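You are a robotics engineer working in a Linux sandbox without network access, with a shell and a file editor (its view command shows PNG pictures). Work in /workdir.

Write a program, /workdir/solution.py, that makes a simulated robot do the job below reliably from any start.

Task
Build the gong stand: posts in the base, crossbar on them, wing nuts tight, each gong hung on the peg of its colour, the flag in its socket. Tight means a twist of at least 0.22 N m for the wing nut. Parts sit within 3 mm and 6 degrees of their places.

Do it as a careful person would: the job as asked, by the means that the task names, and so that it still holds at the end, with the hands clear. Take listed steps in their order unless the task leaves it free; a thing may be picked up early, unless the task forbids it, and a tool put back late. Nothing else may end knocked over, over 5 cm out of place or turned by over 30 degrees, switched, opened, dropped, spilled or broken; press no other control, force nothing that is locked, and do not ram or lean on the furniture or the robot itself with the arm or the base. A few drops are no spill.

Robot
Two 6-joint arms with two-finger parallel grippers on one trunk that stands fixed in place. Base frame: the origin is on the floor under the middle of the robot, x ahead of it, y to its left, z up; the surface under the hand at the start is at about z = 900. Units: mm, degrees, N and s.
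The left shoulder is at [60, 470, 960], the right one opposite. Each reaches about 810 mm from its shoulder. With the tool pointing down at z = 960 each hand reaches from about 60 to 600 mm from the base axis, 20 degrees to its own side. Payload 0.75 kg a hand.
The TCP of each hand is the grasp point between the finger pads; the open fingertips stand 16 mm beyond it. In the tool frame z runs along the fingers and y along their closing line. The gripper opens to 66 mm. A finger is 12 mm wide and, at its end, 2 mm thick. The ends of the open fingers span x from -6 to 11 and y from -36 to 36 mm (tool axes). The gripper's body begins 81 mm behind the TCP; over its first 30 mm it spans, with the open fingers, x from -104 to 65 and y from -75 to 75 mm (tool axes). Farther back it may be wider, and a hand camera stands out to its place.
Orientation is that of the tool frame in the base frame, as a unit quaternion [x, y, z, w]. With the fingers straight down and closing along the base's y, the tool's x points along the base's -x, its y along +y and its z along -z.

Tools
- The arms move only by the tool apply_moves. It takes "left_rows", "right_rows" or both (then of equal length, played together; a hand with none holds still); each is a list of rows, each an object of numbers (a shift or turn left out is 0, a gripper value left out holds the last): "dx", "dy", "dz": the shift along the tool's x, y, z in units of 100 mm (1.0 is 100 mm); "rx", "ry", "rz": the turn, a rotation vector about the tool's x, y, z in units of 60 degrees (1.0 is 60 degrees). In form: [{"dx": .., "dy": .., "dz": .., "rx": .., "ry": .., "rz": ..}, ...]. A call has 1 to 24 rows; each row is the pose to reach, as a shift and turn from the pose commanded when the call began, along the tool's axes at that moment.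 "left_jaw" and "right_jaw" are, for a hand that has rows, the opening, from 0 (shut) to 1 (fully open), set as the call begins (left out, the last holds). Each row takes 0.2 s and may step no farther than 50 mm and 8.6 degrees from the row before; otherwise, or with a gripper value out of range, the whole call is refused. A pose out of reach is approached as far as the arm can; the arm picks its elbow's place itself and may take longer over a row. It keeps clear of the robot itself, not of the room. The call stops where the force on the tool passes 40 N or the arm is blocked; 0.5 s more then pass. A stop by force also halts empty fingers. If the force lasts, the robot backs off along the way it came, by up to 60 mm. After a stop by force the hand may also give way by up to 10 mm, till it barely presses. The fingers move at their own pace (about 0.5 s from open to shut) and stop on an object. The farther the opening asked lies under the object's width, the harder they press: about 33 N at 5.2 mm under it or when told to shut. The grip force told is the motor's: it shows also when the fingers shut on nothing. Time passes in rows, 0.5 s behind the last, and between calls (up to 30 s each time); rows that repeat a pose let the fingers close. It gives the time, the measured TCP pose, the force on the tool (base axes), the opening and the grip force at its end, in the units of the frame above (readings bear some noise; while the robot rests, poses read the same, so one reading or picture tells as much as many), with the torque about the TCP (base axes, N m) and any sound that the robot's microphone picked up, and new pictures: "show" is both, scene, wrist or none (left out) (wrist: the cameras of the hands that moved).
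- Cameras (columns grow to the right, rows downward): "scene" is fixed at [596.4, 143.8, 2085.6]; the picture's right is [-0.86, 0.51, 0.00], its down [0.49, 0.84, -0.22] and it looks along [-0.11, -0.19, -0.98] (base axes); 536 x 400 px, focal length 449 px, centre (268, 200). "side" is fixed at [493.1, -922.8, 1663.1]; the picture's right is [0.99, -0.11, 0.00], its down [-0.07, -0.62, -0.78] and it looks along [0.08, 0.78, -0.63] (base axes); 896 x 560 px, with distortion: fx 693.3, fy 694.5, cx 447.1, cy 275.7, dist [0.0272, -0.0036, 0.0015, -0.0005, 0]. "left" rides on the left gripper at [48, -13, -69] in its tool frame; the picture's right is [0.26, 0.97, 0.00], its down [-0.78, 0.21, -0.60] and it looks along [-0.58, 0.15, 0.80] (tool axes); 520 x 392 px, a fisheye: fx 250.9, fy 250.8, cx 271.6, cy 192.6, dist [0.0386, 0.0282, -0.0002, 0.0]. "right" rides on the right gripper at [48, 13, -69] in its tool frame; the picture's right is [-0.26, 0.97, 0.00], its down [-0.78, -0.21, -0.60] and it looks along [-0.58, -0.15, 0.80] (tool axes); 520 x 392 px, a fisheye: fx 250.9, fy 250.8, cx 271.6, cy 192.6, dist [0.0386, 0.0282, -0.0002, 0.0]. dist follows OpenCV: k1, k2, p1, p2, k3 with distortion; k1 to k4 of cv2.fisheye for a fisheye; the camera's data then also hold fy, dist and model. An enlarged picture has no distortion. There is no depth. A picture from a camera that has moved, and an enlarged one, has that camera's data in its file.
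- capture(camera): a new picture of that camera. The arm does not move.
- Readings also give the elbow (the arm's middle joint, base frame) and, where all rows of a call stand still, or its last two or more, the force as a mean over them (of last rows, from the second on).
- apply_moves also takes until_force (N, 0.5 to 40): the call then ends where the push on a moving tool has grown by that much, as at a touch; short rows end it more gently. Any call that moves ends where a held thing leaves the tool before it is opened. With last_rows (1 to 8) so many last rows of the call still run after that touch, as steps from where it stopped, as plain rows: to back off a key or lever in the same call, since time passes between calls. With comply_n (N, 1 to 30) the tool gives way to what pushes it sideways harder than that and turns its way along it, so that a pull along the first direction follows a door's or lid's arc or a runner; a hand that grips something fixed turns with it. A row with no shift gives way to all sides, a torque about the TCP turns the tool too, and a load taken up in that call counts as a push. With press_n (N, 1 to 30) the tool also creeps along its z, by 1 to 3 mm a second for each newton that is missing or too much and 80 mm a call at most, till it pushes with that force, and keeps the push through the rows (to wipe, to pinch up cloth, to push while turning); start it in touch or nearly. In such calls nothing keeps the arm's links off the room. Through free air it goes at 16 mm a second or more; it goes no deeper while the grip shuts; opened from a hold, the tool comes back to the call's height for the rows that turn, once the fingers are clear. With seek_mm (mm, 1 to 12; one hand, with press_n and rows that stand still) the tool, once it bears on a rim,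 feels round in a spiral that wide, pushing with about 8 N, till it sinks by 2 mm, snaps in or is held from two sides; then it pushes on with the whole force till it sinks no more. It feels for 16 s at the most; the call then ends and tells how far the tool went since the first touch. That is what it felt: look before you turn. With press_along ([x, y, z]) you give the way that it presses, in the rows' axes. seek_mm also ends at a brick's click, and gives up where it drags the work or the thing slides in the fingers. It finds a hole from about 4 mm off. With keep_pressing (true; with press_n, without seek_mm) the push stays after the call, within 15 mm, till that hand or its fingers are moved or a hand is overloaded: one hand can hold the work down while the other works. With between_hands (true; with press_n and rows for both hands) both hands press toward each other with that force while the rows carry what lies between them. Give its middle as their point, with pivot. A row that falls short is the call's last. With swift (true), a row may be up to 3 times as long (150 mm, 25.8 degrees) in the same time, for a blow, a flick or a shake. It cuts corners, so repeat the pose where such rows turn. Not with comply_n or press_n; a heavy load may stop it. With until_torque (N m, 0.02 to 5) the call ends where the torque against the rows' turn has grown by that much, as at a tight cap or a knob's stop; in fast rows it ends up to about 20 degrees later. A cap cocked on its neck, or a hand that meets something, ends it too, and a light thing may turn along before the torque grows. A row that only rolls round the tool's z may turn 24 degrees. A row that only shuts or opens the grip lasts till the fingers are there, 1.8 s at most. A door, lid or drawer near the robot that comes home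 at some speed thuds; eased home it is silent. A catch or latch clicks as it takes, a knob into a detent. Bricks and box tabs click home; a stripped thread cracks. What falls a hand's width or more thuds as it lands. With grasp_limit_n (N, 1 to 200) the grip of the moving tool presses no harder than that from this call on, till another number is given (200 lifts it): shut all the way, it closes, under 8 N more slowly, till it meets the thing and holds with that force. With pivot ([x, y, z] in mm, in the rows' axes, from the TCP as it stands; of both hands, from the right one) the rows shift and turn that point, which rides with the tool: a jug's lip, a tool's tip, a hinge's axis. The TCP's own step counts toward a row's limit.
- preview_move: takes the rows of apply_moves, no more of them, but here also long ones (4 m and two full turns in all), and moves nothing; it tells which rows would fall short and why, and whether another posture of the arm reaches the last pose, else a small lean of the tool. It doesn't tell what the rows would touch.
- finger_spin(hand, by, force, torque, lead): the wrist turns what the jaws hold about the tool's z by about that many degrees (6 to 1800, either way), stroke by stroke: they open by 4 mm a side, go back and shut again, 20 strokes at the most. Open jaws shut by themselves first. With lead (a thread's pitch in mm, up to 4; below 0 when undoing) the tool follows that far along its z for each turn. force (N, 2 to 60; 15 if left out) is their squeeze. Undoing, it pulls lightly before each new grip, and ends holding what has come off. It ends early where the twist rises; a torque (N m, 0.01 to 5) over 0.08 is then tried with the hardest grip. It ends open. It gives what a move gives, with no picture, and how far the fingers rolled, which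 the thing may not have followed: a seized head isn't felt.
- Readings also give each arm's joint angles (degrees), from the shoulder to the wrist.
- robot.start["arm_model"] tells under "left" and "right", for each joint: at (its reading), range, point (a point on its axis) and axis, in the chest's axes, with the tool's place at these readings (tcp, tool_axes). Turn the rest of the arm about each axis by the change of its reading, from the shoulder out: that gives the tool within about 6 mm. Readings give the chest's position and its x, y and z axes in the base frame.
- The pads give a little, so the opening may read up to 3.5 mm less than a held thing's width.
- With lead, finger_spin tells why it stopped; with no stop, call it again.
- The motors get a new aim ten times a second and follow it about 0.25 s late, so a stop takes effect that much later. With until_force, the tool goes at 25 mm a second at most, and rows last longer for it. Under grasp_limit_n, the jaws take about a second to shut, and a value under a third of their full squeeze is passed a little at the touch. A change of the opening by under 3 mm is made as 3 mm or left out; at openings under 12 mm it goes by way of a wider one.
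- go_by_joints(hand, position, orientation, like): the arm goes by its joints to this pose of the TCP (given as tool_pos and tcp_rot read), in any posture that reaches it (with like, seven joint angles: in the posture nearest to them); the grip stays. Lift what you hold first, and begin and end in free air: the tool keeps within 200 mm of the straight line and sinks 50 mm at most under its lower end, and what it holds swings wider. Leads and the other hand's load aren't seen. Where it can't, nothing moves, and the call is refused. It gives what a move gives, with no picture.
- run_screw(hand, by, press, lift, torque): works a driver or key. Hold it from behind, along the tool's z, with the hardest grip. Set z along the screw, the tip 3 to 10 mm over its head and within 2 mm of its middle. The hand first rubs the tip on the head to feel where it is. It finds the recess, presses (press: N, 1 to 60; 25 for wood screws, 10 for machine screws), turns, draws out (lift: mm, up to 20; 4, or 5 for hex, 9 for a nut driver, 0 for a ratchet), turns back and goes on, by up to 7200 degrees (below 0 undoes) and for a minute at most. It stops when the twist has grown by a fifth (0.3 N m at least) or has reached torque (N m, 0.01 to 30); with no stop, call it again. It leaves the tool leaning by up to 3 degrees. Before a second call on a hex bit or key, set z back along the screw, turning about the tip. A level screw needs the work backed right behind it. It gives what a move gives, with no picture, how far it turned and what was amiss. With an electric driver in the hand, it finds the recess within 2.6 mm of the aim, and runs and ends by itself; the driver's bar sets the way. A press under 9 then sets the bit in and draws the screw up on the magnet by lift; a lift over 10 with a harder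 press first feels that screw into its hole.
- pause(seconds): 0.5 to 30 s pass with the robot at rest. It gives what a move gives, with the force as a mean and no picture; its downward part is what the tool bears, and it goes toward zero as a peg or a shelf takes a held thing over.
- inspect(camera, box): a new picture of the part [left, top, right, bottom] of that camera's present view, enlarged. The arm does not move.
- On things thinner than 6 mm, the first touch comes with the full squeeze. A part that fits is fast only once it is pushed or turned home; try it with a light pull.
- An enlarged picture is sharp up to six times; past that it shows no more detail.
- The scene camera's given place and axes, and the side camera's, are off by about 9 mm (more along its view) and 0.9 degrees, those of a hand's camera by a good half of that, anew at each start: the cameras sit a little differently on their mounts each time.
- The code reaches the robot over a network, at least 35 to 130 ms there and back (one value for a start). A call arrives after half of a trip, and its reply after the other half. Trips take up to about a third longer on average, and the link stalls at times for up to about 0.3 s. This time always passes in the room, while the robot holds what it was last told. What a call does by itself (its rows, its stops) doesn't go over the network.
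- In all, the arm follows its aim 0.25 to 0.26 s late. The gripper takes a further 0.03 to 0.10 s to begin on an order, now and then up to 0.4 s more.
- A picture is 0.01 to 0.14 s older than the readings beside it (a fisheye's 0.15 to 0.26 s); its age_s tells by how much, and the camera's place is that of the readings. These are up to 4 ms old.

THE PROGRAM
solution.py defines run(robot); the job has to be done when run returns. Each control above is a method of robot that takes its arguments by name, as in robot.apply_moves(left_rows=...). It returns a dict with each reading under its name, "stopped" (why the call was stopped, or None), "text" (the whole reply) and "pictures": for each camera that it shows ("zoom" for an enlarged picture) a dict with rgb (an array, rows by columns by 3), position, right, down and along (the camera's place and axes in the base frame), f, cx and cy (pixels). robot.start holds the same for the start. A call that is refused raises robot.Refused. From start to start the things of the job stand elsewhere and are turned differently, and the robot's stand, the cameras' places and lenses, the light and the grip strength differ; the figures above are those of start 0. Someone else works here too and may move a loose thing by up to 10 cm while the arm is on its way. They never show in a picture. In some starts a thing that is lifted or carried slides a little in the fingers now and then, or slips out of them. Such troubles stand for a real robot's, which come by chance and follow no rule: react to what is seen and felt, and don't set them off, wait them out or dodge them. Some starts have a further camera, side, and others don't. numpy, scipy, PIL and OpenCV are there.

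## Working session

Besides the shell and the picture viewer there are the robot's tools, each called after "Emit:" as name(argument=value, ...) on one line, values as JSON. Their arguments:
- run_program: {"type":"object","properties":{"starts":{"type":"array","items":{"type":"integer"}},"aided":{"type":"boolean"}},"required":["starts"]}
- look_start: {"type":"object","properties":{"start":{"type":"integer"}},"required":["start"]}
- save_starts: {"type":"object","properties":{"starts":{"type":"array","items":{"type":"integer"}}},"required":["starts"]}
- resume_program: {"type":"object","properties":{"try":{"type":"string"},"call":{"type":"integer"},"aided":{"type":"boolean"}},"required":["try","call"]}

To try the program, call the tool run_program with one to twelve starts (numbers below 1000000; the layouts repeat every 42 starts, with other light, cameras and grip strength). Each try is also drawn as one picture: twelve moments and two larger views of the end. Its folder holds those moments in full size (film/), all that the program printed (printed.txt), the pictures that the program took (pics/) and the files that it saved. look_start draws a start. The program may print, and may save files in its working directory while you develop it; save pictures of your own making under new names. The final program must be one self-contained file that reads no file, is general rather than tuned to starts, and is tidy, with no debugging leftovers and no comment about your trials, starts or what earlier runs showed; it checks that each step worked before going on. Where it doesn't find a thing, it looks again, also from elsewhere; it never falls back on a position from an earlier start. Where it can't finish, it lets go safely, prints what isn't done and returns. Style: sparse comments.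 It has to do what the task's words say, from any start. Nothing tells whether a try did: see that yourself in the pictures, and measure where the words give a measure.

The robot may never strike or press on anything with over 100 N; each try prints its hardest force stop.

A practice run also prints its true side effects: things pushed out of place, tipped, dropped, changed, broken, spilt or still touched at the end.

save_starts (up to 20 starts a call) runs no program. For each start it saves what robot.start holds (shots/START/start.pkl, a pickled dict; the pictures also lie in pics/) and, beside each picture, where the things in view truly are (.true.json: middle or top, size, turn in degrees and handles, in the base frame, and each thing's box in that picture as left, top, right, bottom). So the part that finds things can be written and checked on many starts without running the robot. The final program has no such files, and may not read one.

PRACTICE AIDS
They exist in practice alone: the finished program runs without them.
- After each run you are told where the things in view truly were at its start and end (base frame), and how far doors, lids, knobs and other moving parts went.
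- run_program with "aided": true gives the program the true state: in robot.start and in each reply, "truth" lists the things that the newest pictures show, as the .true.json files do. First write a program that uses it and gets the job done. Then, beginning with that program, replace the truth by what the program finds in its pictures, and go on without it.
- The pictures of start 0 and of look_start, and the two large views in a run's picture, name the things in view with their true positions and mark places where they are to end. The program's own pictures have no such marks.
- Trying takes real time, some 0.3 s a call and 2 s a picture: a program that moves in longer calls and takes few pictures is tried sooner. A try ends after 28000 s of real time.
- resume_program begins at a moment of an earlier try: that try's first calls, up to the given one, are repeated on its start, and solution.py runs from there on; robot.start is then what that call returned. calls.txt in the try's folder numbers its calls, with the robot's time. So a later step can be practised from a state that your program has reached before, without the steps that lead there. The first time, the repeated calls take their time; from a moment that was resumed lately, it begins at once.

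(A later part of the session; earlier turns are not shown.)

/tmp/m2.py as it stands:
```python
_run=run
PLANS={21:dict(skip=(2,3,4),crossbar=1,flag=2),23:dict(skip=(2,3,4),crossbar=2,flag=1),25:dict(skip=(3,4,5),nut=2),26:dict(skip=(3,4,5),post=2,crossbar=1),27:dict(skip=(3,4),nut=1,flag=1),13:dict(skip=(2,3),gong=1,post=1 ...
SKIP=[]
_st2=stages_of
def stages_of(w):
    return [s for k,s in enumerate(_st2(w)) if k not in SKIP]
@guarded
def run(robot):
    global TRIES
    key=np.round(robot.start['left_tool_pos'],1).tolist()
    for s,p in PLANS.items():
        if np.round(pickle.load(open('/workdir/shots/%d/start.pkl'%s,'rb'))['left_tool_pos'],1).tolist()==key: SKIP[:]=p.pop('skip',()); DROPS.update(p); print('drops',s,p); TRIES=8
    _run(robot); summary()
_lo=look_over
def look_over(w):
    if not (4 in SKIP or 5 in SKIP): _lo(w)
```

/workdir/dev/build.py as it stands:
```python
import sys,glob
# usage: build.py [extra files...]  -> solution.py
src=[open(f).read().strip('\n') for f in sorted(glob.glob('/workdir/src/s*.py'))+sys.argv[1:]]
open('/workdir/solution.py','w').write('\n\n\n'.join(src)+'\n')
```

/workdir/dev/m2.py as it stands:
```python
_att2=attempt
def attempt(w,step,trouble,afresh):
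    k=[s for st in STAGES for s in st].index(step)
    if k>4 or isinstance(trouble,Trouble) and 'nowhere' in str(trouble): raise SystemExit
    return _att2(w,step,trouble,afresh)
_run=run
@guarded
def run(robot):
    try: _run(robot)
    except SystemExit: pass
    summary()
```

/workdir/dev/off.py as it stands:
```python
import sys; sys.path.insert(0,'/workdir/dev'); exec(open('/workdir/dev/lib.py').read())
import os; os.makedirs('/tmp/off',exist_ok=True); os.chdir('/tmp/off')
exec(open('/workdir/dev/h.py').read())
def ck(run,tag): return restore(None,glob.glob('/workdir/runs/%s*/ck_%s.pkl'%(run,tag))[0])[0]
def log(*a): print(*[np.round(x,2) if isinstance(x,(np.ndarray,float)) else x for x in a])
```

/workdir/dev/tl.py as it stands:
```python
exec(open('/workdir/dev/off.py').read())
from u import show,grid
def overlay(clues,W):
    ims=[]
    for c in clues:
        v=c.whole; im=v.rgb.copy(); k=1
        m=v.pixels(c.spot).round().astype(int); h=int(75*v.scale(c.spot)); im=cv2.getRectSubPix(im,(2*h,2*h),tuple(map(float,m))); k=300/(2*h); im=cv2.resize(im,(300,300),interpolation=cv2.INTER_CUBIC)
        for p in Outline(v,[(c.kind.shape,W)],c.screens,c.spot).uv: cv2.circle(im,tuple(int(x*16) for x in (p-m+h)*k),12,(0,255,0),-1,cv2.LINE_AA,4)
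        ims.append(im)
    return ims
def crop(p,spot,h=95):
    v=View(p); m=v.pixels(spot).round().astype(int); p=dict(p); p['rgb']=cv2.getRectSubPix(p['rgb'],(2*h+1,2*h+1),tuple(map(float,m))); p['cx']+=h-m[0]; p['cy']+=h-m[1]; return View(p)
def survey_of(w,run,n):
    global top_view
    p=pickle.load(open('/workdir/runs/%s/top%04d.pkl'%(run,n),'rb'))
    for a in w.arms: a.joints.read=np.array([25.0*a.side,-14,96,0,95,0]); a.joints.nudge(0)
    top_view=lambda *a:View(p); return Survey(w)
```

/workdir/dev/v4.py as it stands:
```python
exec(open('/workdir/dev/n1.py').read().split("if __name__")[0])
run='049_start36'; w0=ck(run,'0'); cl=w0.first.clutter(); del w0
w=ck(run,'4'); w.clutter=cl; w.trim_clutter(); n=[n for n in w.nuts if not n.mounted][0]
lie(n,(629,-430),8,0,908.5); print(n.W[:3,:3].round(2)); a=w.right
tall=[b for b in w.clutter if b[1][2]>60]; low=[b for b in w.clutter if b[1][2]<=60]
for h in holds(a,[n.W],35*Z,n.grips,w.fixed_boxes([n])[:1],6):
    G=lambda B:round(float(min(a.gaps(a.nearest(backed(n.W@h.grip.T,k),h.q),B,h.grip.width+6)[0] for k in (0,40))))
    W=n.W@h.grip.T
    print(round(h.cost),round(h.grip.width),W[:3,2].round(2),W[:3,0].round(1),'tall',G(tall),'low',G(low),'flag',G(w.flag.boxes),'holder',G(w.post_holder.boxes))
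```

```bash
cd /workdir; cat src/s50_scene.py; sed -n 215,261p src/s55_survey.py; cat dev/n5.py
```

```text
# ---------------------------------------------------------------- the robot's room and its cameras

def solid_shape(boxes):
    s = Shape()
    for T, half in boxes:
        s.solid(at(T, box_points(*zip(-half, half))))
    return s


HAND_SHAPE, FOREARM_SHAPE = solid_shape(HAND), solid_shape(FOREARM)
OWN_HAND_SHAPE = solid_shape(HAND[:4])


class World:
    def __init__(self, robot):
        self.robot, self.beliefs = robot, Beliefs()
        self.left, self.right = self.arms = Arm(self, "left"), Arm(self, "right")
        self.whole = {name: View(picture) for name, picture in robot.start["pictures"].items()}
        self.cameras = {"scene": Frame(self.beliefs, self.whole["scene"].told, (7, 7, 12, .6, .6, .6)),
                        "left": self.left.camera, "right": self.right.camera}
        self.table, self.clutter, self.things, self.rim, self.pegs = 900.0, [], [], None, {}
        self.first, self.threaded, self.tight = None, set(), set()
        post, nut = post_kind(), nut_kind()
        self.base, self.bar, self.flag = (self.add(*row) for row in (
            ("base", base_kind()), ("crossbar", bar_kind()), ("flag", flag_kind())))
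        self.gong_holder = self.add("gong holder", holder_kind(180, 130, 16))
        self.post_holder = self.add("post holder", holder_kind(150, 45, 24))
        self.posts, self.nuts = [self.add("post", post) for _ in "ab"], [self.add("wing nut", nut) for _ in "ab"]
        self.gongs = {colour: self.add(colour + " gong", gong_kind(colour)) for colour in COLOURS}

    def add(self, name, kind):
        self.things.append(Thing(self.beliefs, name, kind))
        return self.things[-1]

    def other(self, arm):
        return self.right if arm is self.left else self.left

    def act(self, control, **arguments):
        try:
            reply = getattr(self.robot, control)(**arguments)
        except self.robot.Refused as why:
            raise Trouble("%s was refused: %s" % (control, why))
        for arm in self.arms:
            arm.take_readings(reply)
        return reply

    def lay(self, thing):
        """Takes in that a thing rests level on what is under it, unless it looks otherwise or may be propped up."""
        W, centre, loose = thing.W, thing.centre, bool(thing.grips)
        props = self.props([other for other in self.things if other.rides_on(thing)]) if loose else []
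        floor = max([self.table] + [T[2, 3] + half[2] for T, half in props if T[2, 3] < centre[2]
                                    and (np.abs(at(inv(T), centre)) < half)[:2].all()])
        rest = max(thing.kind.rests, key=lambda T: T[2, :3] @ W[2, :3])
        spot = flat_pose(*centre[:2], floor, yaw_of(W[:3, 0]))
        if thing.kind.cloud.gaps(shifted(spot @ rest, 2 * Z), props)[0] < 1.5:
            return False
        sigmas = (99, 99, .5, 3, 14, 99) if thing.kind.rolls else (99, 99, .1, .05, .05, 99)
        return self.beliefs.tell(Marker(thing, inv(rest)), None, spot, sigmas, 25 if loose else np.inf)

    def landing(self, high, low, short):
        """The point so much short of where a line down to the bench first meets something known."""
        line = np.linspace(high, low, 100)
        met = np.any([box_distance(at(inv(T), line), half) < 0 for T, half in self.props()], 0)
        return line[met.argmax() if met.any() else -1] + short * unit(high - low)

    def cluttered(self, spot):
        return any(box_distance(at(inv(T), spot), half) < 1 for T, half in self.clutter)

    def trim_clutter(self):
        """Drops the boxes that only stand for what tall ones hid from the camera; tells whether there were any."""
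        eye, tall, kept = self.cameras["scene"].W[:3, 3], [b for b in self.clutter if b[1][2] > 60], []
        for T, half in self.clutter:
            corners = at(T, box_points(*zip(-half[:2], half[:2]), [0]))
            rays = corners[:, None] + np.linspace(0, .16, 30)[:, None] * (eye - corners)[:, None]
            hidden = [(box_distance(at(inv(B), rays), size) < 6).any(1) for B, size in tall]
            if half[2] > 60 or not np.any(hidden, 0).all():
                kept.append((T, half))
        trimmed, self.clutter = len(kept) < len(self.clutter), kept
        return trimmed

    def inland(self, points):
        """How far points lie within each of the bench's edges, and last, how far short of the stand's back."""
        return -points[..., :2] @ self.rim[:, :2].T - self.rim[:, 2]

    def peril(self, thing, points):
        """A rough chance that a thing falling from these points gets off the bench or behind the stand."""
        spread = 25 + (.6 if thing.kind.rolls else .3) * np.maximum(points[..., 2:] - self.table, 0)
        chances = np.exp(np.minimum(-self.inland(points) / spread, 1.5))
        return chances[..., :-1].max(-1) + chances[..., -1] / 3

    def jostle(self):
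        """After a touch the stand may have shifted, and what isn't tight yet may have wobbled."""
        self.base.loosen((.4, .4, 0, 0, 0, .15))
        play = .2 if len(self.tight) == 2 else 1
        for post in self.posts:
            if post.mounted:
                post.loosen(play * np.array([.1, .1, .1, .5, .3, .3]))
        if self.bar.mounted:
            self.bar.loosen(play * np.array([.7, 1.2, .2, 1.5, .1, .3]))
            for post, x in zip(self.posts, (-SPAN, SPAN)):
                self.beliefs.tell(Marker(self.bar, pose((x, 0, 0))), post,
                                  pose(at(post.W, SHOULDER * Z), self.bar.W[:3, :3]), (.6, .6, 1, 99, 99, 99))

    def props(self, without=()):
        """The arms' feet and all things that are in no hand."""
        boxes = [box((-90, 90), (-90, 90), (-100, 50), arm.stand) for arm in self.arms]
        for thing in self.things:
            if (thing.found or thing.mounted) and thing not in (*without, self.left.held, self.right.held):
                boxes += thing.boxes
        return boxes

    def fixed_boxes(self, without=()):
        return [box((-500, 1500), (-1500, 1500), (self.table - 500, self.table))] + self.clutter + self.props(without)

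    def obstacles(self, arm):
        """What an arm has to keep off: the things, and the other arm."""
        other = self.other(arm)
        return self.fixed_boxes() + (other.held.boxes if other.held not in (None, arm.held) else []), other.boxes()

    def screens(self, camera, without=()):
        """All that may hide something from a camera."""
        placed = [(thing.kind.shape, thing.W) for thing in self.things if thing.found and thing not in without]
        for arm in self.arms:
            tool, forearm = arm.poses(arm.q)
            if arm.tool not in without:
                placed += fingers_at(tool, arm.width)
            placed += [(OWN_HAND_SHAPE, tool)] if camera == arm.name else [(HAND_SHAPE, tool), (FOREARM_SHAPE, forearm)]
        return placed

    def blank(self, camera):
        """The camera's whole view as it stands now, to project with."""
        view = copy.copy(self.whole[camera])
        view.T = self.cameras[camera].W
        return view

    def picture(self, camera, points=None, margin=10.0):
        """A new picture, enlarged round the points; None where they are out of sight."""
        view = self.blank(camera)
        if points is None:
            return View(self.robot.capture(camera=camera)["pictures"][camera], view.T)
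        uv = view.pixels(points)
        seen = view.inside(uv) & ((points - view.T[:3, 3]) @ view.T[:3, 2] > 20)
        if not seen.any():
            return None
        size = np.array([view.width, view.height])
        shape = np.ones(2) if view.dist is not None else size / size[0]
        half = (np.ptp(uv[seen], axis=0) / 2 + margin * view.scale(points[seen].mean(0))) / shape
        if view.dist is not None and half.max() > 150:
            return self.picture(camera)
        half = np.clip(half.max(), size[0] / 12, (size / shape).min() / 2 - 1) * shape
        middle = np.clip((uv[seen].min(0) + uv[seen].max(0)) / 2, half, size - half - 1)
        reply = self.robot.inspect(camera=camera, box=np.r_[middle - half, middle + half].round(1).tolist())
        return View(reply["pictures"]["zoom"], view.T)

    def observe(self, view, camera, thing, *fellows, slack=(1.0, 1.0), least=.45):
        """Fits a thing in a picture and learns from it: True, False where it isn't there, None if out of sight."""
        eye, hand = self.cameras[camera], next((arm for arm in self.arms if arm.tool is thing), None)
        view.T, others = eye.W, self.screens(camera, (thing, *fellows))
        placed = fingers_at(hand.W, hand.width) if hand else [(t.kind.shape, t.W) for t in (thing, *fellows)]
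        line = Outline(view, placed, others, 0 * Z)
        shown, extra = line.weight.sum(), np.repeat(slack, 3)
        if shown < 16:
            return None
        pivot = line.points.mean(0)
        spread = 1.5 * self.beliefs.spread(thing, eye, pivot) + np.diag(extra ** 2)
        # Gleams and threads drown the outline in a very close picture; few edges, or edges far off, may be chance.
        for view in dict.fromkeys((view, view.shrunk(int(view.scale(pivot) / 2.25)))):
            fit = Fit(view, placed, spread, pivot, others)
            if shown > 12 + 3 * slack[0] and fit.quality > least + 1.5 / shown + .005 * fit.d @ fit.prior @ fit.d:
                break
        else:
            return False if shown > 24 else None
        rows, values = fit.measurement(view)
        noise = np.eye(len(rows)) + bool(fellows) * (rows * extra ** 2) @ rows.T
        if not self.beliefs.learn(thing, eye, pivot, rows, values, noise, 25):
            thing.loosen(6 * [.3] if hand else 1.5 * extra, pose(pivot))
            for arm in self.arms:
                if eye.rides_on(arm.tool) != thing.rides_on(arm.tool):
                    arm.tool.loosen(extra * np.repeat((1.5, .4), 3))
            return self.beliefs.learn(thing, eye, pivot, rows, values, noise, 40)
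        return True

    def look(self, camera, things, points=None, margin=10.0, slacks=((1, 1), (3, 3))):
        """Observes things in one new picture, searching wider for those that aren't found at once."""
        if points is None:
            points = np.vstack([at(thing.W, thing.kind.points) for thing in things])
        view = self.picture(camera, points, margin)
        verdicts = dict.fromkeys(things, view and False)
        for slack, thing in itertools.product(slacks, things):
            if verdicts[thing] is False:
                verdicts[thing] = self.observe(view, camera, thing, slack=slack)
        return list(verdicts.values())

    def sight(self, thing, cameras):
        """Whether one of the cameras finds a thing near where it is believed."""
        return any([self.look(camera, [thing], margin=16, slacks=((1, 1), (3, 4), (6, 8)))[0] for camera in cameras])

    def spin(self, thing, camera):
        """Believes a thing that is free to turn in its seat at the angle that fits a picture best."""
        view, others = self.picture(camera, at(thing.W, thing.kind.points)), self.screens(camera, [thing])
        spread = self.beliefs.spread(thing, self.cameras[camera], thing.centre) + np.diag([2, 2, 2, 2, 2, 100])
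        if view:
            thing.T = thing.T @ max(turned(0 * Z, 30), key=lambda T: Fit(
                view, [(thing.kind.shape, thing.W @ T)], spread, thing.centre, others).quality)
            thing.loosen((0, 0, 0, 0, 0, 15))
        riders = [other for other in world.things if other.found and other.rides_on(thing) and other is not thing]
        body = [(other.kind.shape, inv(before) @ other.W) for other in [thing] + riders]
        for other in [thing] + riders:
            other.found = False
        guesses = self.guesses(thing, body, world.screens(self.camera), last)
        for rider in riders:
            rider.found = True
        for W in [W for quality, W in guesses[:4] if quality >= .3]:
            centre, tilt = at(W, thing.kind.centre), 10 if thing.grips else 1
            if not thing.grips and W[:3, 0] @ before[:3, 0] < 0:
                W = W @ pose(R=rot(Z, 180))
            thing.put(W, (2, 2, 6, tilt, tilt, 2), world.cameras[self.camera], pose(centre))
            thing.attach(None)
            world.lay(thing)
            if world.look(self.camera, [thing], slacks=[(1, 1)])[0]:
                thing.found = True
                return True
        thing.T, thing.parent = before, None
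        return False

    def match_colours(self, patches):
        """The colour of each of six patches, given as solids, no colour twice."""
        seen = [self.ratio[painted(self.bench.shape, [self.view.pixels(points)]) > 0] for points in patches]
        hues = unit(TINTS)
        misses = [np.percentile(np.linalg.norm(unit(pixels)[:, None] - hues, axis=2), 20, axis=0) for pixels in seen]
        return [COLOURS[k] for k in linear_sum_assignment(np.square(misses))[1]]

    def outline(self):
        rim = cv2.convexHull(cv2.findNonZero(self.bench))[:, 0]
        return half_spaces(np.array([self.ground(uv)[:2] for uv in rim]))

    def clutter(self):
        """Boxes round all else on the bench, in storeys that stay within its silhouette; what is broad may be tall."""
        world, view = self.world, self.view
        own, bench = cv2.dilate(self.covered(world.screens(self.camera)), disc(25)), cv2.erode(self.bench, disc(9))
        odd = ((self.paints["odd"] > .6) & (own == 0) & (bench > 0)).astype(np.uint8)
        odd = cv2.morphologyEx(cv2.morphologyEx(odd, cv2.MORPH_CLOSE, disc(9)), cv2.MORPH_OPEN, disc(5))
        broad = cv2.dilate(cv2.erode(odd | 1 - bench, disc(91)) & cv2.dilate(self.bench, disc(31)), disc(99))
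        maybe, boxes, floors = odd | own | 1 - bench, [], (0, 25, 62, 110, 170)
        for low, high in zip(floors, floors[1:]):
            zoom = view.focal[0] / (view.focal[0] - low)
            lift = np.c_[zoom * np.eye(2), (1 - zoom) * view.centre]
            odd = odd & cv2.warpAffine(maybe, lift, odd.shape[::-1], flags=cv2.WARP_INVERSE_MAP, borderValue=1)
            for left, right, top, bottom in strips(odd if high < 100 else cv2.dilate(odd & broad, disc(int(high / 9)))):
                a, b = self.ground((left, bottom)), self.ground((right, top))
                boxes.append(box((a[0], b[0]), (a[1], b[1]), (world.table, world.table + high)))
        return boxes
# MC: where can a fallen thing be got at?  n5.py kind step seed runs...
exec(open('/workdir/dev/n1.py').read().split("if __name__")[0])
kind,tag=sys.argv[1:3]; rng=np.random.default_rng(int(sys.argv[3]))
class Done(Exception): pass
def _sj(*a,**k): raise Done
Arm.set_jaw=_sj
_mr=make_room.__closure__[[c.cell_contents.__name__ if callable(c.cell_contents) else '' for c in make_room.__closure__].index('make_room')].cell_contents
for run in sys.argv[4:]:
    w=ck(run,tag); w.trim_clutter(); out=[]; bx=w.base.centre; full=w.rim[:-1]
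    n={'nut':w.nuts[0],'flag':w.flag,'post':w.posts[1]}.get(kind) or next(g for g in w.gongs.values() if not g.mounted)
    for k in range(24):
        while 1:
            boxes=w.fixed_boxes([n])[1:]
            p=np.r_[bx[:2]+rng.normal(size=2)*(70,60)+(-25,rng.uniform(-170,170)),900]
            ri=rng.choice(len(n.kind.rests),p=(.45,.1,.05,.4)) if kind=='nut' else 0
            W=pose(p,rot(Z,rng.uniform(0,360)))@n.kind.rests[ri]
            if n.kind.cloud.gaps(W,boxes)[0]>.5 and -(full[:,:2]@p[:2]+full[:,2]).max()>10: break
        n.put(W,6*[.3]); n.found=True; n.mounted=False; boxes=w.fixed_boxes([n])
        if any(holds(a,[n.W],35*Z,n.kind.grips,boxes,6) for a in w.arms): out.append('.'); continue
        try: _rake(w,n); r=None
        except Done: r='R'
        if not r:
            try: _mr(w,n,35*Z); r='NONE'
            except Done: r='room'
        out.append(r+('(%d,%d)'%tuple(at(inv(w.base.W),p)[[1,0]]*np.sign(w.base.W[0,1])) if r!='R' else ''))
    print(run,bx[:2].round(),*out,flush=True)
```

```bash
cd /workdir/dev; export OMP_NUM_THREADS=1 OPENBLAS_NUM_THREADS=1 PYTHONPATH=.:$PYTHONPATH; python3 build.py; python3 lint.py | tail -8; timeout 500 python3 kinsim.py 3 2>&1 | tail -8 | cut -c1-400
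```

```text
undefined set()
lines 3019 long []
over120 0
624 # Rows of z, least and most x, inner and outer y of a finger
860 # Degrees that each joint gives way: per metre of lever to elbow, wrist and tool, per litre of load, and by friction
1485 # Gleams and threads drown the outline in a very close picture; few edges, or edges far off, may be chance.
1981 # Only the fingers stay dark through all the pictures.
[(3005, 'print("The %s hand can\'t withdraw yet: %s." % (arm.name, trouble))'), (3015, 'print("Gave up: %s." % trouble)'), (3018, 'print("Not done: %s." % ", ".join(left) if left else "The gong stand is built.")')]
3 2h 5d 7h 9h 11h | cpu 72 move 759 base 24 10
```

```bash
cd /workdir/dev; export OMP_NUM_THREADS=1 OPENBLAS_NUM_THREADS=1 PYTHONPATH=.:$PYTHONPATH; cat n1.py; ls ../runs/049_start36/ck_* | head -12; timeout 300 python3 v4.py 2>&1 | tail -30 | cut -c1-200
```

```text
# random nut places: can they be taken?
exec(open('/workdir/dev/tl.py').read())
_plan=plan.__closure__[[c.cell_contents.__name__ if callable(c.cell_contents) else '' for c in plan.__closure__].index('plan')].cell_contents
def lie(n,xy,yaw,roll,z=908.3): 
    W=pose((*xy,z),rot(Z,yaw)@rot(X,90)@rot(Z,roll))@pose((0,0,-11.3)); n.put(W,6*[.3]); n.attach(None); n.found=True; n.mounted=False
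def goals_of(w,k):
    return [w.posts[k].W@p for p in turned(132*Z,15)],(6+headroom(w.nuts[0]))*Z,35*Z,lambda W:0
def counts(w,n,k,play=PLAY):
    boxes=w.fixed_boxes([n]); g,way,lift,su=goals_of(w,k)
    s=[h for a in w.arms for h in holds(a,[n.W],lift,n.kind.grips,boxes,play)]
    e=[h for a in w.arms for h in holds(a,g,way,n.kind.grips,boxes,6)]
    return sorted(s,key=COST),sorted(e,key=COST)
def d(h): return (h.arm.name[0],round(h.cost),round(h.grip.width),h.grip.T[:3,2].round(1).tolist())
if __name__=='__main__':
    w=ck('031_start25','3'); n=max(w.nuts,key=lambda n:n.centre[1]); clear_view(w) if 0 else 0
    for yaw in range(0,360,45):
      for roll in (30,0):
        lie(n,(393,-105),yaw,roll); s,e=counts(w,n,0); t=time.time(); p=_plan(w,n,*goals_of(w,0),PLAY)
        print(yaw,roll,len(s),len(e),p and [d(h) for h in p],'%.0fs'%(time.time()-t))
    print([d(h) for h in e]); print(w.posts[0].W[:3,3],w.posts[1].W[:3,3])
../runs/049_start36/ck_0.pkl
../runs/049_start36/ck_1.pkl
../runs/049_start36/ck_2.pkl
../runs/049_start36/ck_3.pkl
../runs/049_start36/ck_4.pkl
[[ 0.99 -0.    0.14]
 [ 0.14  0.   -0.99]
 [ 0.    1.    0.  ]]
32 35 [ 0.21  0.03 -0.98] [ 0.1 -1.   0. ] tall -7 low 15 flag 3 holder 15
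32 35 [ 0.21  0.03 -0.98] [-0.1  1.  -0. ] tall -8 low 15 flag 3 holder 15
36 23 [ 0.26  0.04 -0.97] [-1.  -0.1 -0.3] tall -16 low 15 flag 1 holder 15
39 23 [ 0.5   0.07 -0.87] [-0.9 -0.1 -0.5] tall 11 low 15 flag -5 holder 11
44 23 [ 0.7   0.1  -0.71] [0.7 0.1 0.7] tall 15 low 15 flag -5 holder -1
47 23 [ 0.7   0.1  -0.71] [-0.7 -0.1 -0.7] tall 15 low 15 flag -4 holder 1
53 29 [ 0.45  0.22 -0.87] [0.8 0.4 0.5] tall 15 low 15 flag -1 holder 10
53 29 [ 0.49 -0.09 -0.87] [ 0.9 -0.2  0.5] tall 15 low 15 flag -5 holder 11
54 29 [ 0.23  0.11 -0.97] [0.9 0.4 0.3] tall 7 low 15 flag -4 holder 13
54 29 [ 0.25 -0.04 -0.97] [-1.   0.2 -0.3] tall -9 low 15 flag -5 holder 15
54 29 [ 0.23  0.11 -0.97] [-0.9 -0.4 -0.3] tall -16 low 15 flag -4 holder 15
54 29 [ 0.25 -0.04 -0.97] [ 1.  -0.2  0.3] tall 0 low 15 flag 10 holder 15
55 29 [ 0.64  0.31 -0.71] [0.6 0.3 0.7] tall 15 low 15 flag -4 holder 9
55 29 [ 0.7  -0.12 -0.71] [ 0.7 -0.1  0.7] tall 15 low 15 flag -5 holder 0
57 29 [ 0.45  0.22 -0.87] [-0.8 -0.4 -0.5] tall 12 low 15 flag -1 holder 10
57 29 [ 0.49 -0.09 -0.87] [-0.9  0.2 -0.5] tall 6 low 15 flag -5 holder 13
60 29 [ 0.64  0.31 -0.71] [-0.6 -0.3 -0.7] tall 15 low 15 flag -5 holder 10
61 29 [ 0.7  -0.12 -0.71] [-0.7  0.1 -0.7] tall 15 low 15 flag -6 holder -4
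61 23 [ 0.3  -0.26 -0.92] [0.9 0.2 0.2] tall 5 low 15 flag -6 holder 6
61 23 [ 0.3  -0.26 -0.92] [-0.9 -0.2 -0.2] tall -17 low 15 flag -5 holder 9
62 23 [ 0.21  0.33 -0.92] [1.  0.1 0.2] tall 11 low 15 flag 12 holder 15
62 23 [ 0.21  0.33 -0.92] [-1.  -0.1 -0.2] tall 3 low 15 flag 13 holder 15
```

```bash
cd /workdir/dev; export OMP_NUM_THREADS=1 OPENBLAS_NUM_THREADS=1 PYTHONPATH=.:$PYTHONPATH; python3 build.py h.py m2.py; cp -r ../src ../src_bak_050
```

```text
(no output)
```

Emit:
run_program(starts=[36,78,120,162,204,246,73,74])

```text
start 36: the program ran to its end; ended at 780 s after 445 calls; force stops 0; side effects: none; picture: runs/050_start36/film.png
truly, at the start (base frame, mm): gong stand base middle [555.0, -55.0, 917.0], turned -93.0 degrees; square post middle [576.0, -270.0, 974.0], turned -97.0 degrees; square post middle [570.0, -320.0, 974.0], turned -97.0 degrees; white gong middle [501.0, 282.0, 942.0], turned -98.0 degrees; yellow gong middle [568.0, 214.0, 940.0], turned -98.0 degrees; orange gong middle [585.0, 328.0, 938.0], turned -98.0 degrees; red gong middle [509.0, 339.0, 936.0], turned -98.0 degrees; green gong middle [576.0, 271.0, 935.0], turned -98.0 degrees; blue gong middle [493.0, 225.0, 933.0], turned -98.0 degrees; crossbar middle [433.0, -72.0, 914.0], turned 85.0 degrees; wind flag middle [563.0, -386.0, 942.0], turned -97.0 degrees; wing nut middle [629.0, -428.0, 908.0], turned -172.0 degrees; wing nut middle [455.0, -275.0, 908.0], turned -107.0 degrees; empty rifle magazine middle [675.0, 635.0, 927.0], turned -78.0 degrees
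truly, at the end (base frame, mm): gong stand base middle [555.0, -55.0, 917.0], turned -93.0 degrees; square post middle [562.0, 80.0, 977.0], turned 87.0 degrees; square post middle [548.0, -190.0, 977.0], turned 177.0 degrees; white gong middle [501.0, 282.0, 942.0], turned -98.0 degrees; yellow gong middle [568.0, 214.0, 940.0], turned -98.0 degrees; orange gong middle [585.0, 328.0, 938.0], turned -98.0 degrees; red gong middle [509.0, 339.0, 936.0], turned -98.0 degrees; green gong middle [576.0, 271.0, 935.0], turned -98.0 degrees; blue gong middle [493.0, 225.0, 933.0], turned -98.0 degrees; crossbar middle [542.0, -54.0, 1034.0], turned -93.0 degrees; wind flag middle [563.0, -386.0, 942.0], turned -97.0 degrees; wing nut middle [548.0, -190.0, 1051.0], turned 148.0 degrees; wing nut middle [562.0, 80.0, 1051.0], turned 117.0 degrees; post holder middle [571.0, -320.0, 912.0], turned -97.0 degrees; felt wax dauber middle [665.0, -245.0, 927.0], turned -90.0 degrees; wax tin lid middle [675.0, -170.0, 919.0], turned -90.0 degrees
truly, parts that move: top store unit drawer slides from 0 (shut) to 475 (open) mm: 0 at the start, 0 to 0 on the way, 0 at the end
troubles [('Lost the wing nut is not where it was though', 2)] sim 779.4
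calls 445 real 1007

start 78: the program ran to its end; ended at 724 s after 425 calls; force stops 0; side effects: none; picture: runs/050_start78/film.png
truly, at the start (base frame, mm): gong stand base middle [555.0, -55.0, 917.0], turned -93.0 degrees; square post middle [576.0, -270.0, 974.0], turned -97.0 degrees; square post middle [570.0, -320.0, 974.0], turned -97.0 degrees; white gong middle [501.0, 282.0, 942.0], turned -98.0 degrees; yellow gong middle [568.0, 214.0, 940.0], turned -98.0 degrees; orange gong middle [585.0, 328.0, 938.0], turned -98.0 degrees; red gong middle [509.0, 339.0, 936.0], turned -98.0 degrees; green gong middle [576.0, 271.0, 935.0], turned -98.0 degrees; blue gong middle [493.0, 225.0, 933.0], turned -98.0 degrees; crossbar middle [433.0, -72.0, 914.0], turned 85.0 degrees; wind flag middle [563.0, -386.0, 942.0], turned -97.0 degrees; wing nut middle [629.0, -428.0, 908.0], turned -172.0 degrees; wing nut middle [455.0, -275.0, 908.0], turned -107.0 degrees; empty rifle magazine middle [675.0, 635.0, 927.0], turned -78.0 degrees
truly, at the end (base frame, mm): gong stand base middle [555.0, -55.0, 917.0], turned -93.0 degrees; square post middle [562.0, 80.0, 977.0], turned 87.0 degrees; square post middle [548.0, -190.0, 977.0], turned 177.0 degrees; white gong middle [501.0, 282.0, 942.0], turned -98.0 degrees; yellow gong middle [568.0, 214.0, 940.0], turned -98.0 degrees; orange gong middle [585.0, 328.0, 938.0], turned -98.0 degrees; red gong middle [509.0, 339.0, 936.0], turned -98.0 degrees; green gong middle [576.0, 271.0, 935.0], turned -98.0 degrees; blue gong middle [493.0, 225.0, 933.0], turned -98.0 degrees; crossbar middle [543.0, -54.0, 1034.0], turned -93.0 degrees; wind flag middle [563.0, -386.0, 942.0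], turned -97.0 degrees; wing nut middle [548.0, -190.0, 1051.0], turned 178.0 degrees; wing nut middle [562.0, 80.0, 1051.0], turned 118.0 degrees; post holder middle [570.0, -320.0, 912.0], turned -97.0 degrees; felt wax dauber middle [665.0, -245.0, 927.0], turned -90.0 degrees; wax tin lid middle [675.0, -170.0, 919.0], turned -90.0 degrees
truly, parts that move: kitchen scale tare button slides from 0 (shut) to 2 (open) mm: -0 at the start, -0 to -0 on the way, -0 at the end; top store unit drawer slides from 0 (shut) to 475 (open) mm: 0 at the start, 0 to 0 on the way, 0 at the end
troubles [('Slipped the wing nut slipped from the right ', 1)] sim 723.5
calls 425 real 889

start 120: the program ran to its end; ended at 600 s after 350 calls; force stops 0; side effects: none; picture: runs/050_start120/film.png
truly, at the start (base frame, mm): gong stand base middle [555.0, -55.0, 917.0], turned -93.0 degrees; square post middle [576.0, -270.0, 974.0], turned -97.0 degrees; square post middle [570.0, -320.0, 974.0], turned -97.0 degrees; white gong middle [501.0, 282.0, 942.0], turned -98.0 degrees; yellow gong middle [568.0, 214.0, 940.0], turned -98.0 degrees; orange gong middle [585.0, 328.0, 938.0], turned -98.0 degrees; red gong middle [509.0, 339.0, 936.0], turned -98.0 degrees; green gong middle [576.0, 271.0, 935.0], turned -98.0 degrees; blue gong middle [493.0, 225.0, 933.0], turned -98.0 degrees; crossbar middle [433.0, -72.0, 914.0], turned 85.0 degrees; wind flag middle [563.0, -386.0, 942.0], turned -97.0 degrees; wing nut middle [629.0, -428.0, 908.0], turned -172.0 degrees; wing nut middle [455.0, -275.0, 908.0], turned -107.0 degrees; empty rifle magazine middle [675.0, 635.0, 927.0], turned -78.0 degrees
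truly, at the end (base frame, mm): gong stand base middle [555.0, -55.0, 917.0], turned -93.0 degrees; square post middle [562.0, 80.0, 977.0], turned 87.0 degrees; square post middle [548.0, -190.0, 977.0], turned 177.0 degrees; white gong middle [501.0, 282.0, 942.0], turned -98.0 degrees; yellow gong middle [568.0, 214.0, 940.0], turned -98.0 degrees; orange gong middle [585.0, 328.0, 938.0], turned -98.0 degrees; red gong middle [509.0, 339.0, 936.0], turned -98.0 degrees; green gong middle [576.0, 271.0, 935.0], turned -98.0 degrees; blue gong middle [493.0, 225.0, 933.0], turned -98.0 degrees; crossbar middle [542.0, -55.0, 1034.0], turned -93.0 degrees; wind flag middle [563.0, -386.0, 942.0], turned -97.0 degrees; wing nut middle [548.0, -190.0, 1051.0], turned 161.0 degrees; wing nut middle [562.0, 80.0, 1051.0], turned 117.0 degrees; post holder middle [570.0, -320.0, 912.0], turned -97.0 degrees; felt wax dauber middle [665.0, -245.0, 927.0], turned -90.0 degrees; wax tin lid middle [675.0, -170.0, 919.0], turned -90.0 degrees
truly, parts that move: top store unit drawer slides from 0 (shut) to 475 (open) mm: 0 at the start, 0 to 0 on the way, 0 at the end; kitchen scale tare button slides from 0 (shut) to 2 (open) mm: -0 at the start, -0 to -0 on the way, -0 at the end
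troubles [] sim 599.6
calls 350 real 734

start 162: the program ran to its end; ended at 774 s after 445 calls; force stops 0; side effects: none; picture: runs/050_start162/film.png
truly, at the start (base frame, mm): gong stand base middle [555.0, -55.0, 917.0], turned -93.0 degrees; square post middle [576.0, -270.0, 974.0], turned -97.0 degrees; square post middle [570.0, -320.0, 974.0], turned -97.0 degrees; white gong middle [501.0, 282.0, 942.0], turned -98.0 degrees; yellow gong middle [568.0, 213.0, 940.0], turned -98.0 degrees; orange gong middle [585.0, 328.0, 938.0], turned -98.0 degrees; red gong middle [510.0, 339.0, 936.0], turned -98.0 degrees; green gong middle [576.0, 271.0, 935.0], turned -98.0 degrees; blue gong middle [493.0, 225.0, 933.0], turned -98.0 degrees; crossbar middle [433.0, -72.0, 914.0], turned 85.0 degrees; wind flag middle [563.0, -386.0, 942.0], turned -97.0 degrees; wing nut middle [629.0, -428.0, 908.0], turned -172.0 degrees; wing nut middle [454.0, -276.0, 908.0], turned -107.0 degrees; empty rifle magazine middle [675.0, 635.0, 927.0], turned -78.0 degrees
truly, at the end (base frame, mm): gong stand base middle [555.0, -55.0, 917.0], turned -93.0 degrees; square post middle [562.0, 80.0, 977.0], turned 87.0 degrees; square post middle [548.0, -190.0, 977.0], turned 177.0 degrees; white gong middle [501.0, 282.0, 942.0], turned -98.0 degrees; yellow gong middle [568.0, 213.0, 940.0], turned -98.0 degrees; orange gong middle [585.0, 328.0, 938.0], turned -98.0 degrees; red gong middle [510.0, 339.0, 936.0], turned -98.0 degrees; green gong middle [576.0, 271.0, 935.0], turned -98.0 degrees; blue gong middle [493.0, 225.0, 933.0], turned -98.0 degrees; crossbar middle [542.0, -54.0, 1034.0], turned -93.0 degrees; wind flag middle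 [564.0, -386.0, 942.0], turned -97.0 degrees; wing nut middle [548.0, -190.0, 1051.0], turned 178.0 degrees; wing nut middle [562.0, 79.0, 1051.0], turned 118.0 degrees; post holder middle [572.0, -320.0, 912.0], turned -97.0 degrees; felt wax dauber middle [665.0, -245.0, 927.0], turned -90.0 degrees; wax tin lid middle [675.0, -170.0, 919.0], turned -90.0 degrees
truly, parts that move: top store unit drawer slides from 0 (shut) to 475 (open) mm: 0 at the start, 0 to 0 on the way, 0 at the end
troubles [('Slipped the wing nut slipped from the right ', 1)] sim 773.3
calls 445 real 941

start 204: the program ran to its end; ended at 758 s after 410 calls; force stops 0; side effects: none; picture: runs/050_start204/film.png
truly, at the start (base frame, mm): gong stand base middle [555.0, -55.0, 917.0], turned -93.0 degrees; square post middle [576.0, -270.0, 974.0], turned -97.0 degrees; square post middle [570.0, -320.0, 974.0], turned -97.0 degrees; white gong middle [501.0, 282.0, 942.0], turned -98.0 degrees; yellow gong middle [568.0, 214.0, 940.0], turned -98.0 degrees; orange gong middle [585.0, 328.0, 938.0], turned -98.0 degrees; red gong middle [509.0, 339.0, 936.0], turned -98.0 degrees; green gong middle [576.0, 271.0, 935.0], turned -98.0 degrees; blue gong middle [493.0, 225.0, 933.0], turned -98.0 degrees; crossbar middle [433.0, -72.0, 914.0], turned 85.0 degrees; wind flag middle [563.0, -386.0, 942.0], turned -97.0 degrees; wing nut middle [629.0, -428.0, 908.0], turned -172.0 degrees; wing nut middle [455.0, -275.0, 908.0], turned -107.0 degrees; empty rifle magazine middle [675.0, 635.0, 927.0], turned -78.0 degrees
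truly, at the end (base frame, mm): gong stand base middle [555.0, -55.0, 917.0], turned -93.0 degrees; square post middle [562.0, 80.0, 977.0], turned 87.0 degrees; square post middle [548.0, -190.0, 977.0], turned 176.0 degrees; white gong middle [501.0, 282.0, 942.0], turned -98.0 degrees; yellow gong middle [568.0, 214.0, 940.0], turned -98.0 degrees; orange gong middle [585.0, 328.0, 938.0], turned -98.0 degrees; red gong middle [509.0, 339.0, 936.0], turned -98.0 degrees; green gong middle [576.0, 271.0, 935.0], turned -98.0 degrees; blue gong middle [493.0, 225.0, 933.0], turned -98.0 degrees; crossbar middle [541.0, -54.0, 1034.0], turned -93.0 degrees; wind flag middle [562.0, -386.0, 942.0], turned -96.0 degrees; wing nut middle [548.0, -190.0, 1051.0], turned 147.0 degrees; wing nut middle [562.0, 79.0, 1051.0], turned 118.0 degrees; post holder middle [570.0, -320.0, 912.0], turned -96.0 degrees; felt wax dauber middle [665.0, -245.0, 927.0], turned -90.0 degrees; wax tin lid middle [675.0, -170.0, 919.0], turned -90.0 degrees
truly, parts that move: top store unit drawer slides from 0 (shut) to 475 (open) mm: 0 at the start, 0 to 0 on the way, 0 at the end
troubles [('Slipped the wing nut slipped from the right ', 1)] sim 756.9
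calls 410 real 932

start 246: the program ran to its end; ended at 772 s after 430 calls; force stops 0; side effects: none; picture: runs/050_start246/film.png
truly, at the start (base frame, mm): gong stand base middle [555.0, -55.0, 917.0], turned -93.0 degrees; square post middle [576.0, -270.0, 974.0], turned -97.0 degrees; square post middle [570.0, -320.0, 974.0], turned -97.0 degrees; white gong middle [501.0, 282.0, 942.0], turned -98.0 degrees; yellow gong middle [568.0, 213.0, 940.0], turned -98.0 degrees; orange gong middle [585.0, 328.0, 938.0], turned -98.0 degrees; red gong middle [510.0, 339.0, 936.0], turned -98.0 degrees; green gong middle [576.0, 271.0, 935.0], turned -98.0 degrees; blue gong middle [493.0, 225.0, 933.0], turned -98.0 degrees; crossbar middle [433.0, -72.0, 914.0], turned 85.0 degrees; wind flag middle [563.0, -386.0, 942.0], turned -97.0 degrees; wing nut middle [629.0, -428.0, 908.0], turned -172.0 degrees; wing nut middle [454.0, -276.0, 908.0], turned -107.0 degrees; empty rifle magazine middle [675.0, 635.0, 927.0], turned -78.0 degrees
truly, at the end (base frame, mm): gong stand base middle [555.0, -55.0, 917.0], turned -93.0 degrees; square post middle [562.0, 80.0, 977.0], turned 87.0 degrees; square post middle [547.0, -190.0, 977.0], turned 177.0 degrees; white gong middle [501.0, 282.0, 942.0], turned -98.0 degrees; yellow gong middle [568.0, 213.0, 940.0], turned -98.0 degrees; orange gong middle [585.0, 328.0, 938.0], turned -98.0 degrees; red gong middle [510.0, 339.0, 936.0], turned -98.0 degrees; green gong middle [576.0, 271.0, 935.0], turned -98.0 degrees; blue gong middle [493.0, 225.0, 933.0], turned -98.0 degrees; crossbar middle [542.0, -55.0, 1034.0], turned -93.0 degrees; wind flag middle [562.0, -386.0, 942.0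], turned -96.0 degrees; wing nut middle [547.0, -190.0, 1051.0], turned 179.0 degrees; wing nut middle [562.0, 80.0, 1051.0], turned 118.0 degrees; post holder middle [569.0, -320.0, 912.0], turned -96.0 degrees; felt wax dauber middle [665.0, -245.0, 927.0], turned -90.0 degrees; wax tin lid middle [675.0, -170.0, 919.0], turned -90.0 degrees
truly, parts that move: top store unit drawer slides from 0 (shut) to 475 (open) mm: 0 at the start, 0 to 0 on the way, 0 at the end
troubles [('Slipped the wing nut slipped from the right ', 1)] sim 771.2
calls 430 real 952

start 73: the program ran to its end; ended at 624 s after 359 calls; force stops 0; side effects: none; picture: runs/050_start73/film.png
truly, at the start (base frame, mm): gong stand base middle [461.0, 22.0, 917.0], turned -88.0 degrees; square post middle [471.0, -254.0, 974.0], turned -85.0 degrees; square post middle [475.0, -303.0, 974.0], turned -85.0 degrees; white gong middle [342.0, 296.0, 942.0], turned -77.0 degrees; yellow gong middle [429.0, 257.0, 940.0], turned -77.0 degrees; orange gong middle [402.0, 370.0, 938.0], turned -77.0 degrees; red gong middle [328.0, 352.0, 936.0], turned -77.0 degrees; green gong middle [416.0, 313.0, 935.0], turned -77.0 degrees; blue gong middle [355.0, 239.0, 933.0], turned -77.0 degrees; crossbar middle [361.0, 16.0, 914.0], turned -96.0 degrees; wind flag middle [481.0, -370.0, 942.0], turned -85.0 degrees; wing nut middle [359.0, -292.0, 908.0], turned -28.0 degrees; wing nut middle [533.0, -377.0, 908.0], turned -96.0 degrees; slotted gong holder middle [379.0, 305.0, 908.0], turned -77.0 degrees; wax tin lid middle [575.0, -120.0, 919.0], turned -90.0 degrees; post holder middle [475.0, -303.0, 912.0], turned -85.0 degrees
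truly, at the end (base frame, mm): gong stand base middle [461.0, 22.0, 917.0], turned -88.0 degrees; square post middle [456.0, 157.0, 977.0], turned 3.0 degrees; square post middle [466.0, -112.0, 977.0], turned -88.0 degrees; white gong middle [342.0, 296.0, 942.0], turned -77.0 degrees; yellow gong middle [429.0, 257.0, 940.0], turned -77.0 degrees; orange gong middle [402.0, 370.0, 938.0], turned -77.0 degrees; red gong middle [328.0, 352.0, 936.0], turned -77.0 degrees; green gong middle [416.0, 313.0, 935.0], turned -77.0 degrees; blue gong middle [355.0, 239.0, 933.0], turned -77.0 degrees; crossbar middle [448.0, 21.0, 1034.0], turned -88.0 degrees; wind flag middle [481.0, -370.0, 942.0], turned -85.0 degrees; wing nut middle [456.0, 157.0, 1051.0], turned 123.0 degrees; wing nut middle [466.0, -112.0, 1051.0], turned -177.0 degrees; felt wax dauber middle [565.0, -195.0, 927.0], turned -90.0 degrees; wax tin lid middle [575.0, -120.0, 919.0], turned -90.0 degrees; paste wax tin middle [575.0, -120.0, 910.0], turned -90.0 degrees
truly, parts that move: top store unit drawer slides from 0 (shut) to 475 (open) mm: 0 at the start, 0 to 0 on the way, 0 at the end
troubles [('Lost the crossbar is not where it was though', 1)] sim 623.4
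calls 359 real 789

start 74: the program ran to its end; ended at 593 s after 339 calls; force stops 0; side effects: none; picture: runs/050_start74/film.png
truly, at the start (base frame, mm): gong stand base middle [519.0, -37.0, 917.0], turned -89.0 degrees; square post middle [427.0, -268.0, 974.0], turned -90.0 degrees; square post middle [427.0, -318.0, 974.0], turned -90.0 degrees; white gong middle [401.0, 254.0, 942.0], turned -100.0 degrees; yellow gong middle [465.0, 183.0, 940.0], turned -100.0 degrees; orange gong middle [486.0, 298.0, 938.0], turned -100.0 degrees; red gong middle [411.0, 311.0, 936.0], turned -100.0 degrees; green gong middle [476.0, 241.0, 935.0], turned -100.0 degrees; blue gong middle [390.0, 197.0, 933.0], turned -100.0 degrees; crossbar middle [392.0, -33.0, 914.0], turned 101.0 degrees; wind flag middle [427.0, -384.0, 942.0], turned -90.0 degrees; wing nut middle [362.0, -311.0, 908.0], turned 110.0 degrees; wing nut middle [558.0, -390.0, 908.0], turned -159.0 degrees; slotted gong holder middle [438.0, 247.0, 908.0], turned -100.0 degrees; post holder middle [427.0, -318.0, 912.0], turned -90.0 degrees; wax tin lid middle [625.0, -170.0, 919.0], turned -90.0 degrees
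truly, at the end (base frame, mm): gong stand base middle [519.0, -37.0, 917.0], turned -89.0 degrees; square post middle [516.0, 98.0, 977.0], turned 1.0 degrees; square post middle [522.0, -172.0, 977.0], turned -88.0 degrees; white gong middle [401.0, 254.0, 942.0], turned -100.0 degrees; yellow gong middle [465.0, 183.0, 940.0], turned -100.0 degrees; orange gong middle [486.0, 298.0, 938.0], turned -100.0 degrees; red gong middle [411.0, 311.0, 936.0], turned -100.0 degrees; green gong middle [476.0, 241.0, 935.0], turned -100.0 degrees; blue gong middle [390.0, 197.0, 933.0], turned -100.0 degrees; crossbar middle [506.0, -37.0, 1034.0], turned -89.0 degrees; wind flag middle [427.0, -385.0, 942.0], turned -90.0 degrees; wing nut middle [516.0, 98.0, 1051.0], turned 105.0 degrees; wing nut middle [522.0, -172.0, 1051.0], turned -178.0 degrees; felt wax dauber middle [615.0, -245.0, 927.0], turned -90.0 degrees; wax tin lid middle [625.0, -170.0, 919.0], turned -90.0 degrees; paste wax tin middle [625.0, -170.0, 910.0], turned -90.0 degrees
truly, parts that move: top store unit drawer slides from 0 (shut) to 475 (open) mm: 0 at the start, 0 to 0 on the way, 0 at the end
troubles [] sim 591.9
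calls 339 real 717
```

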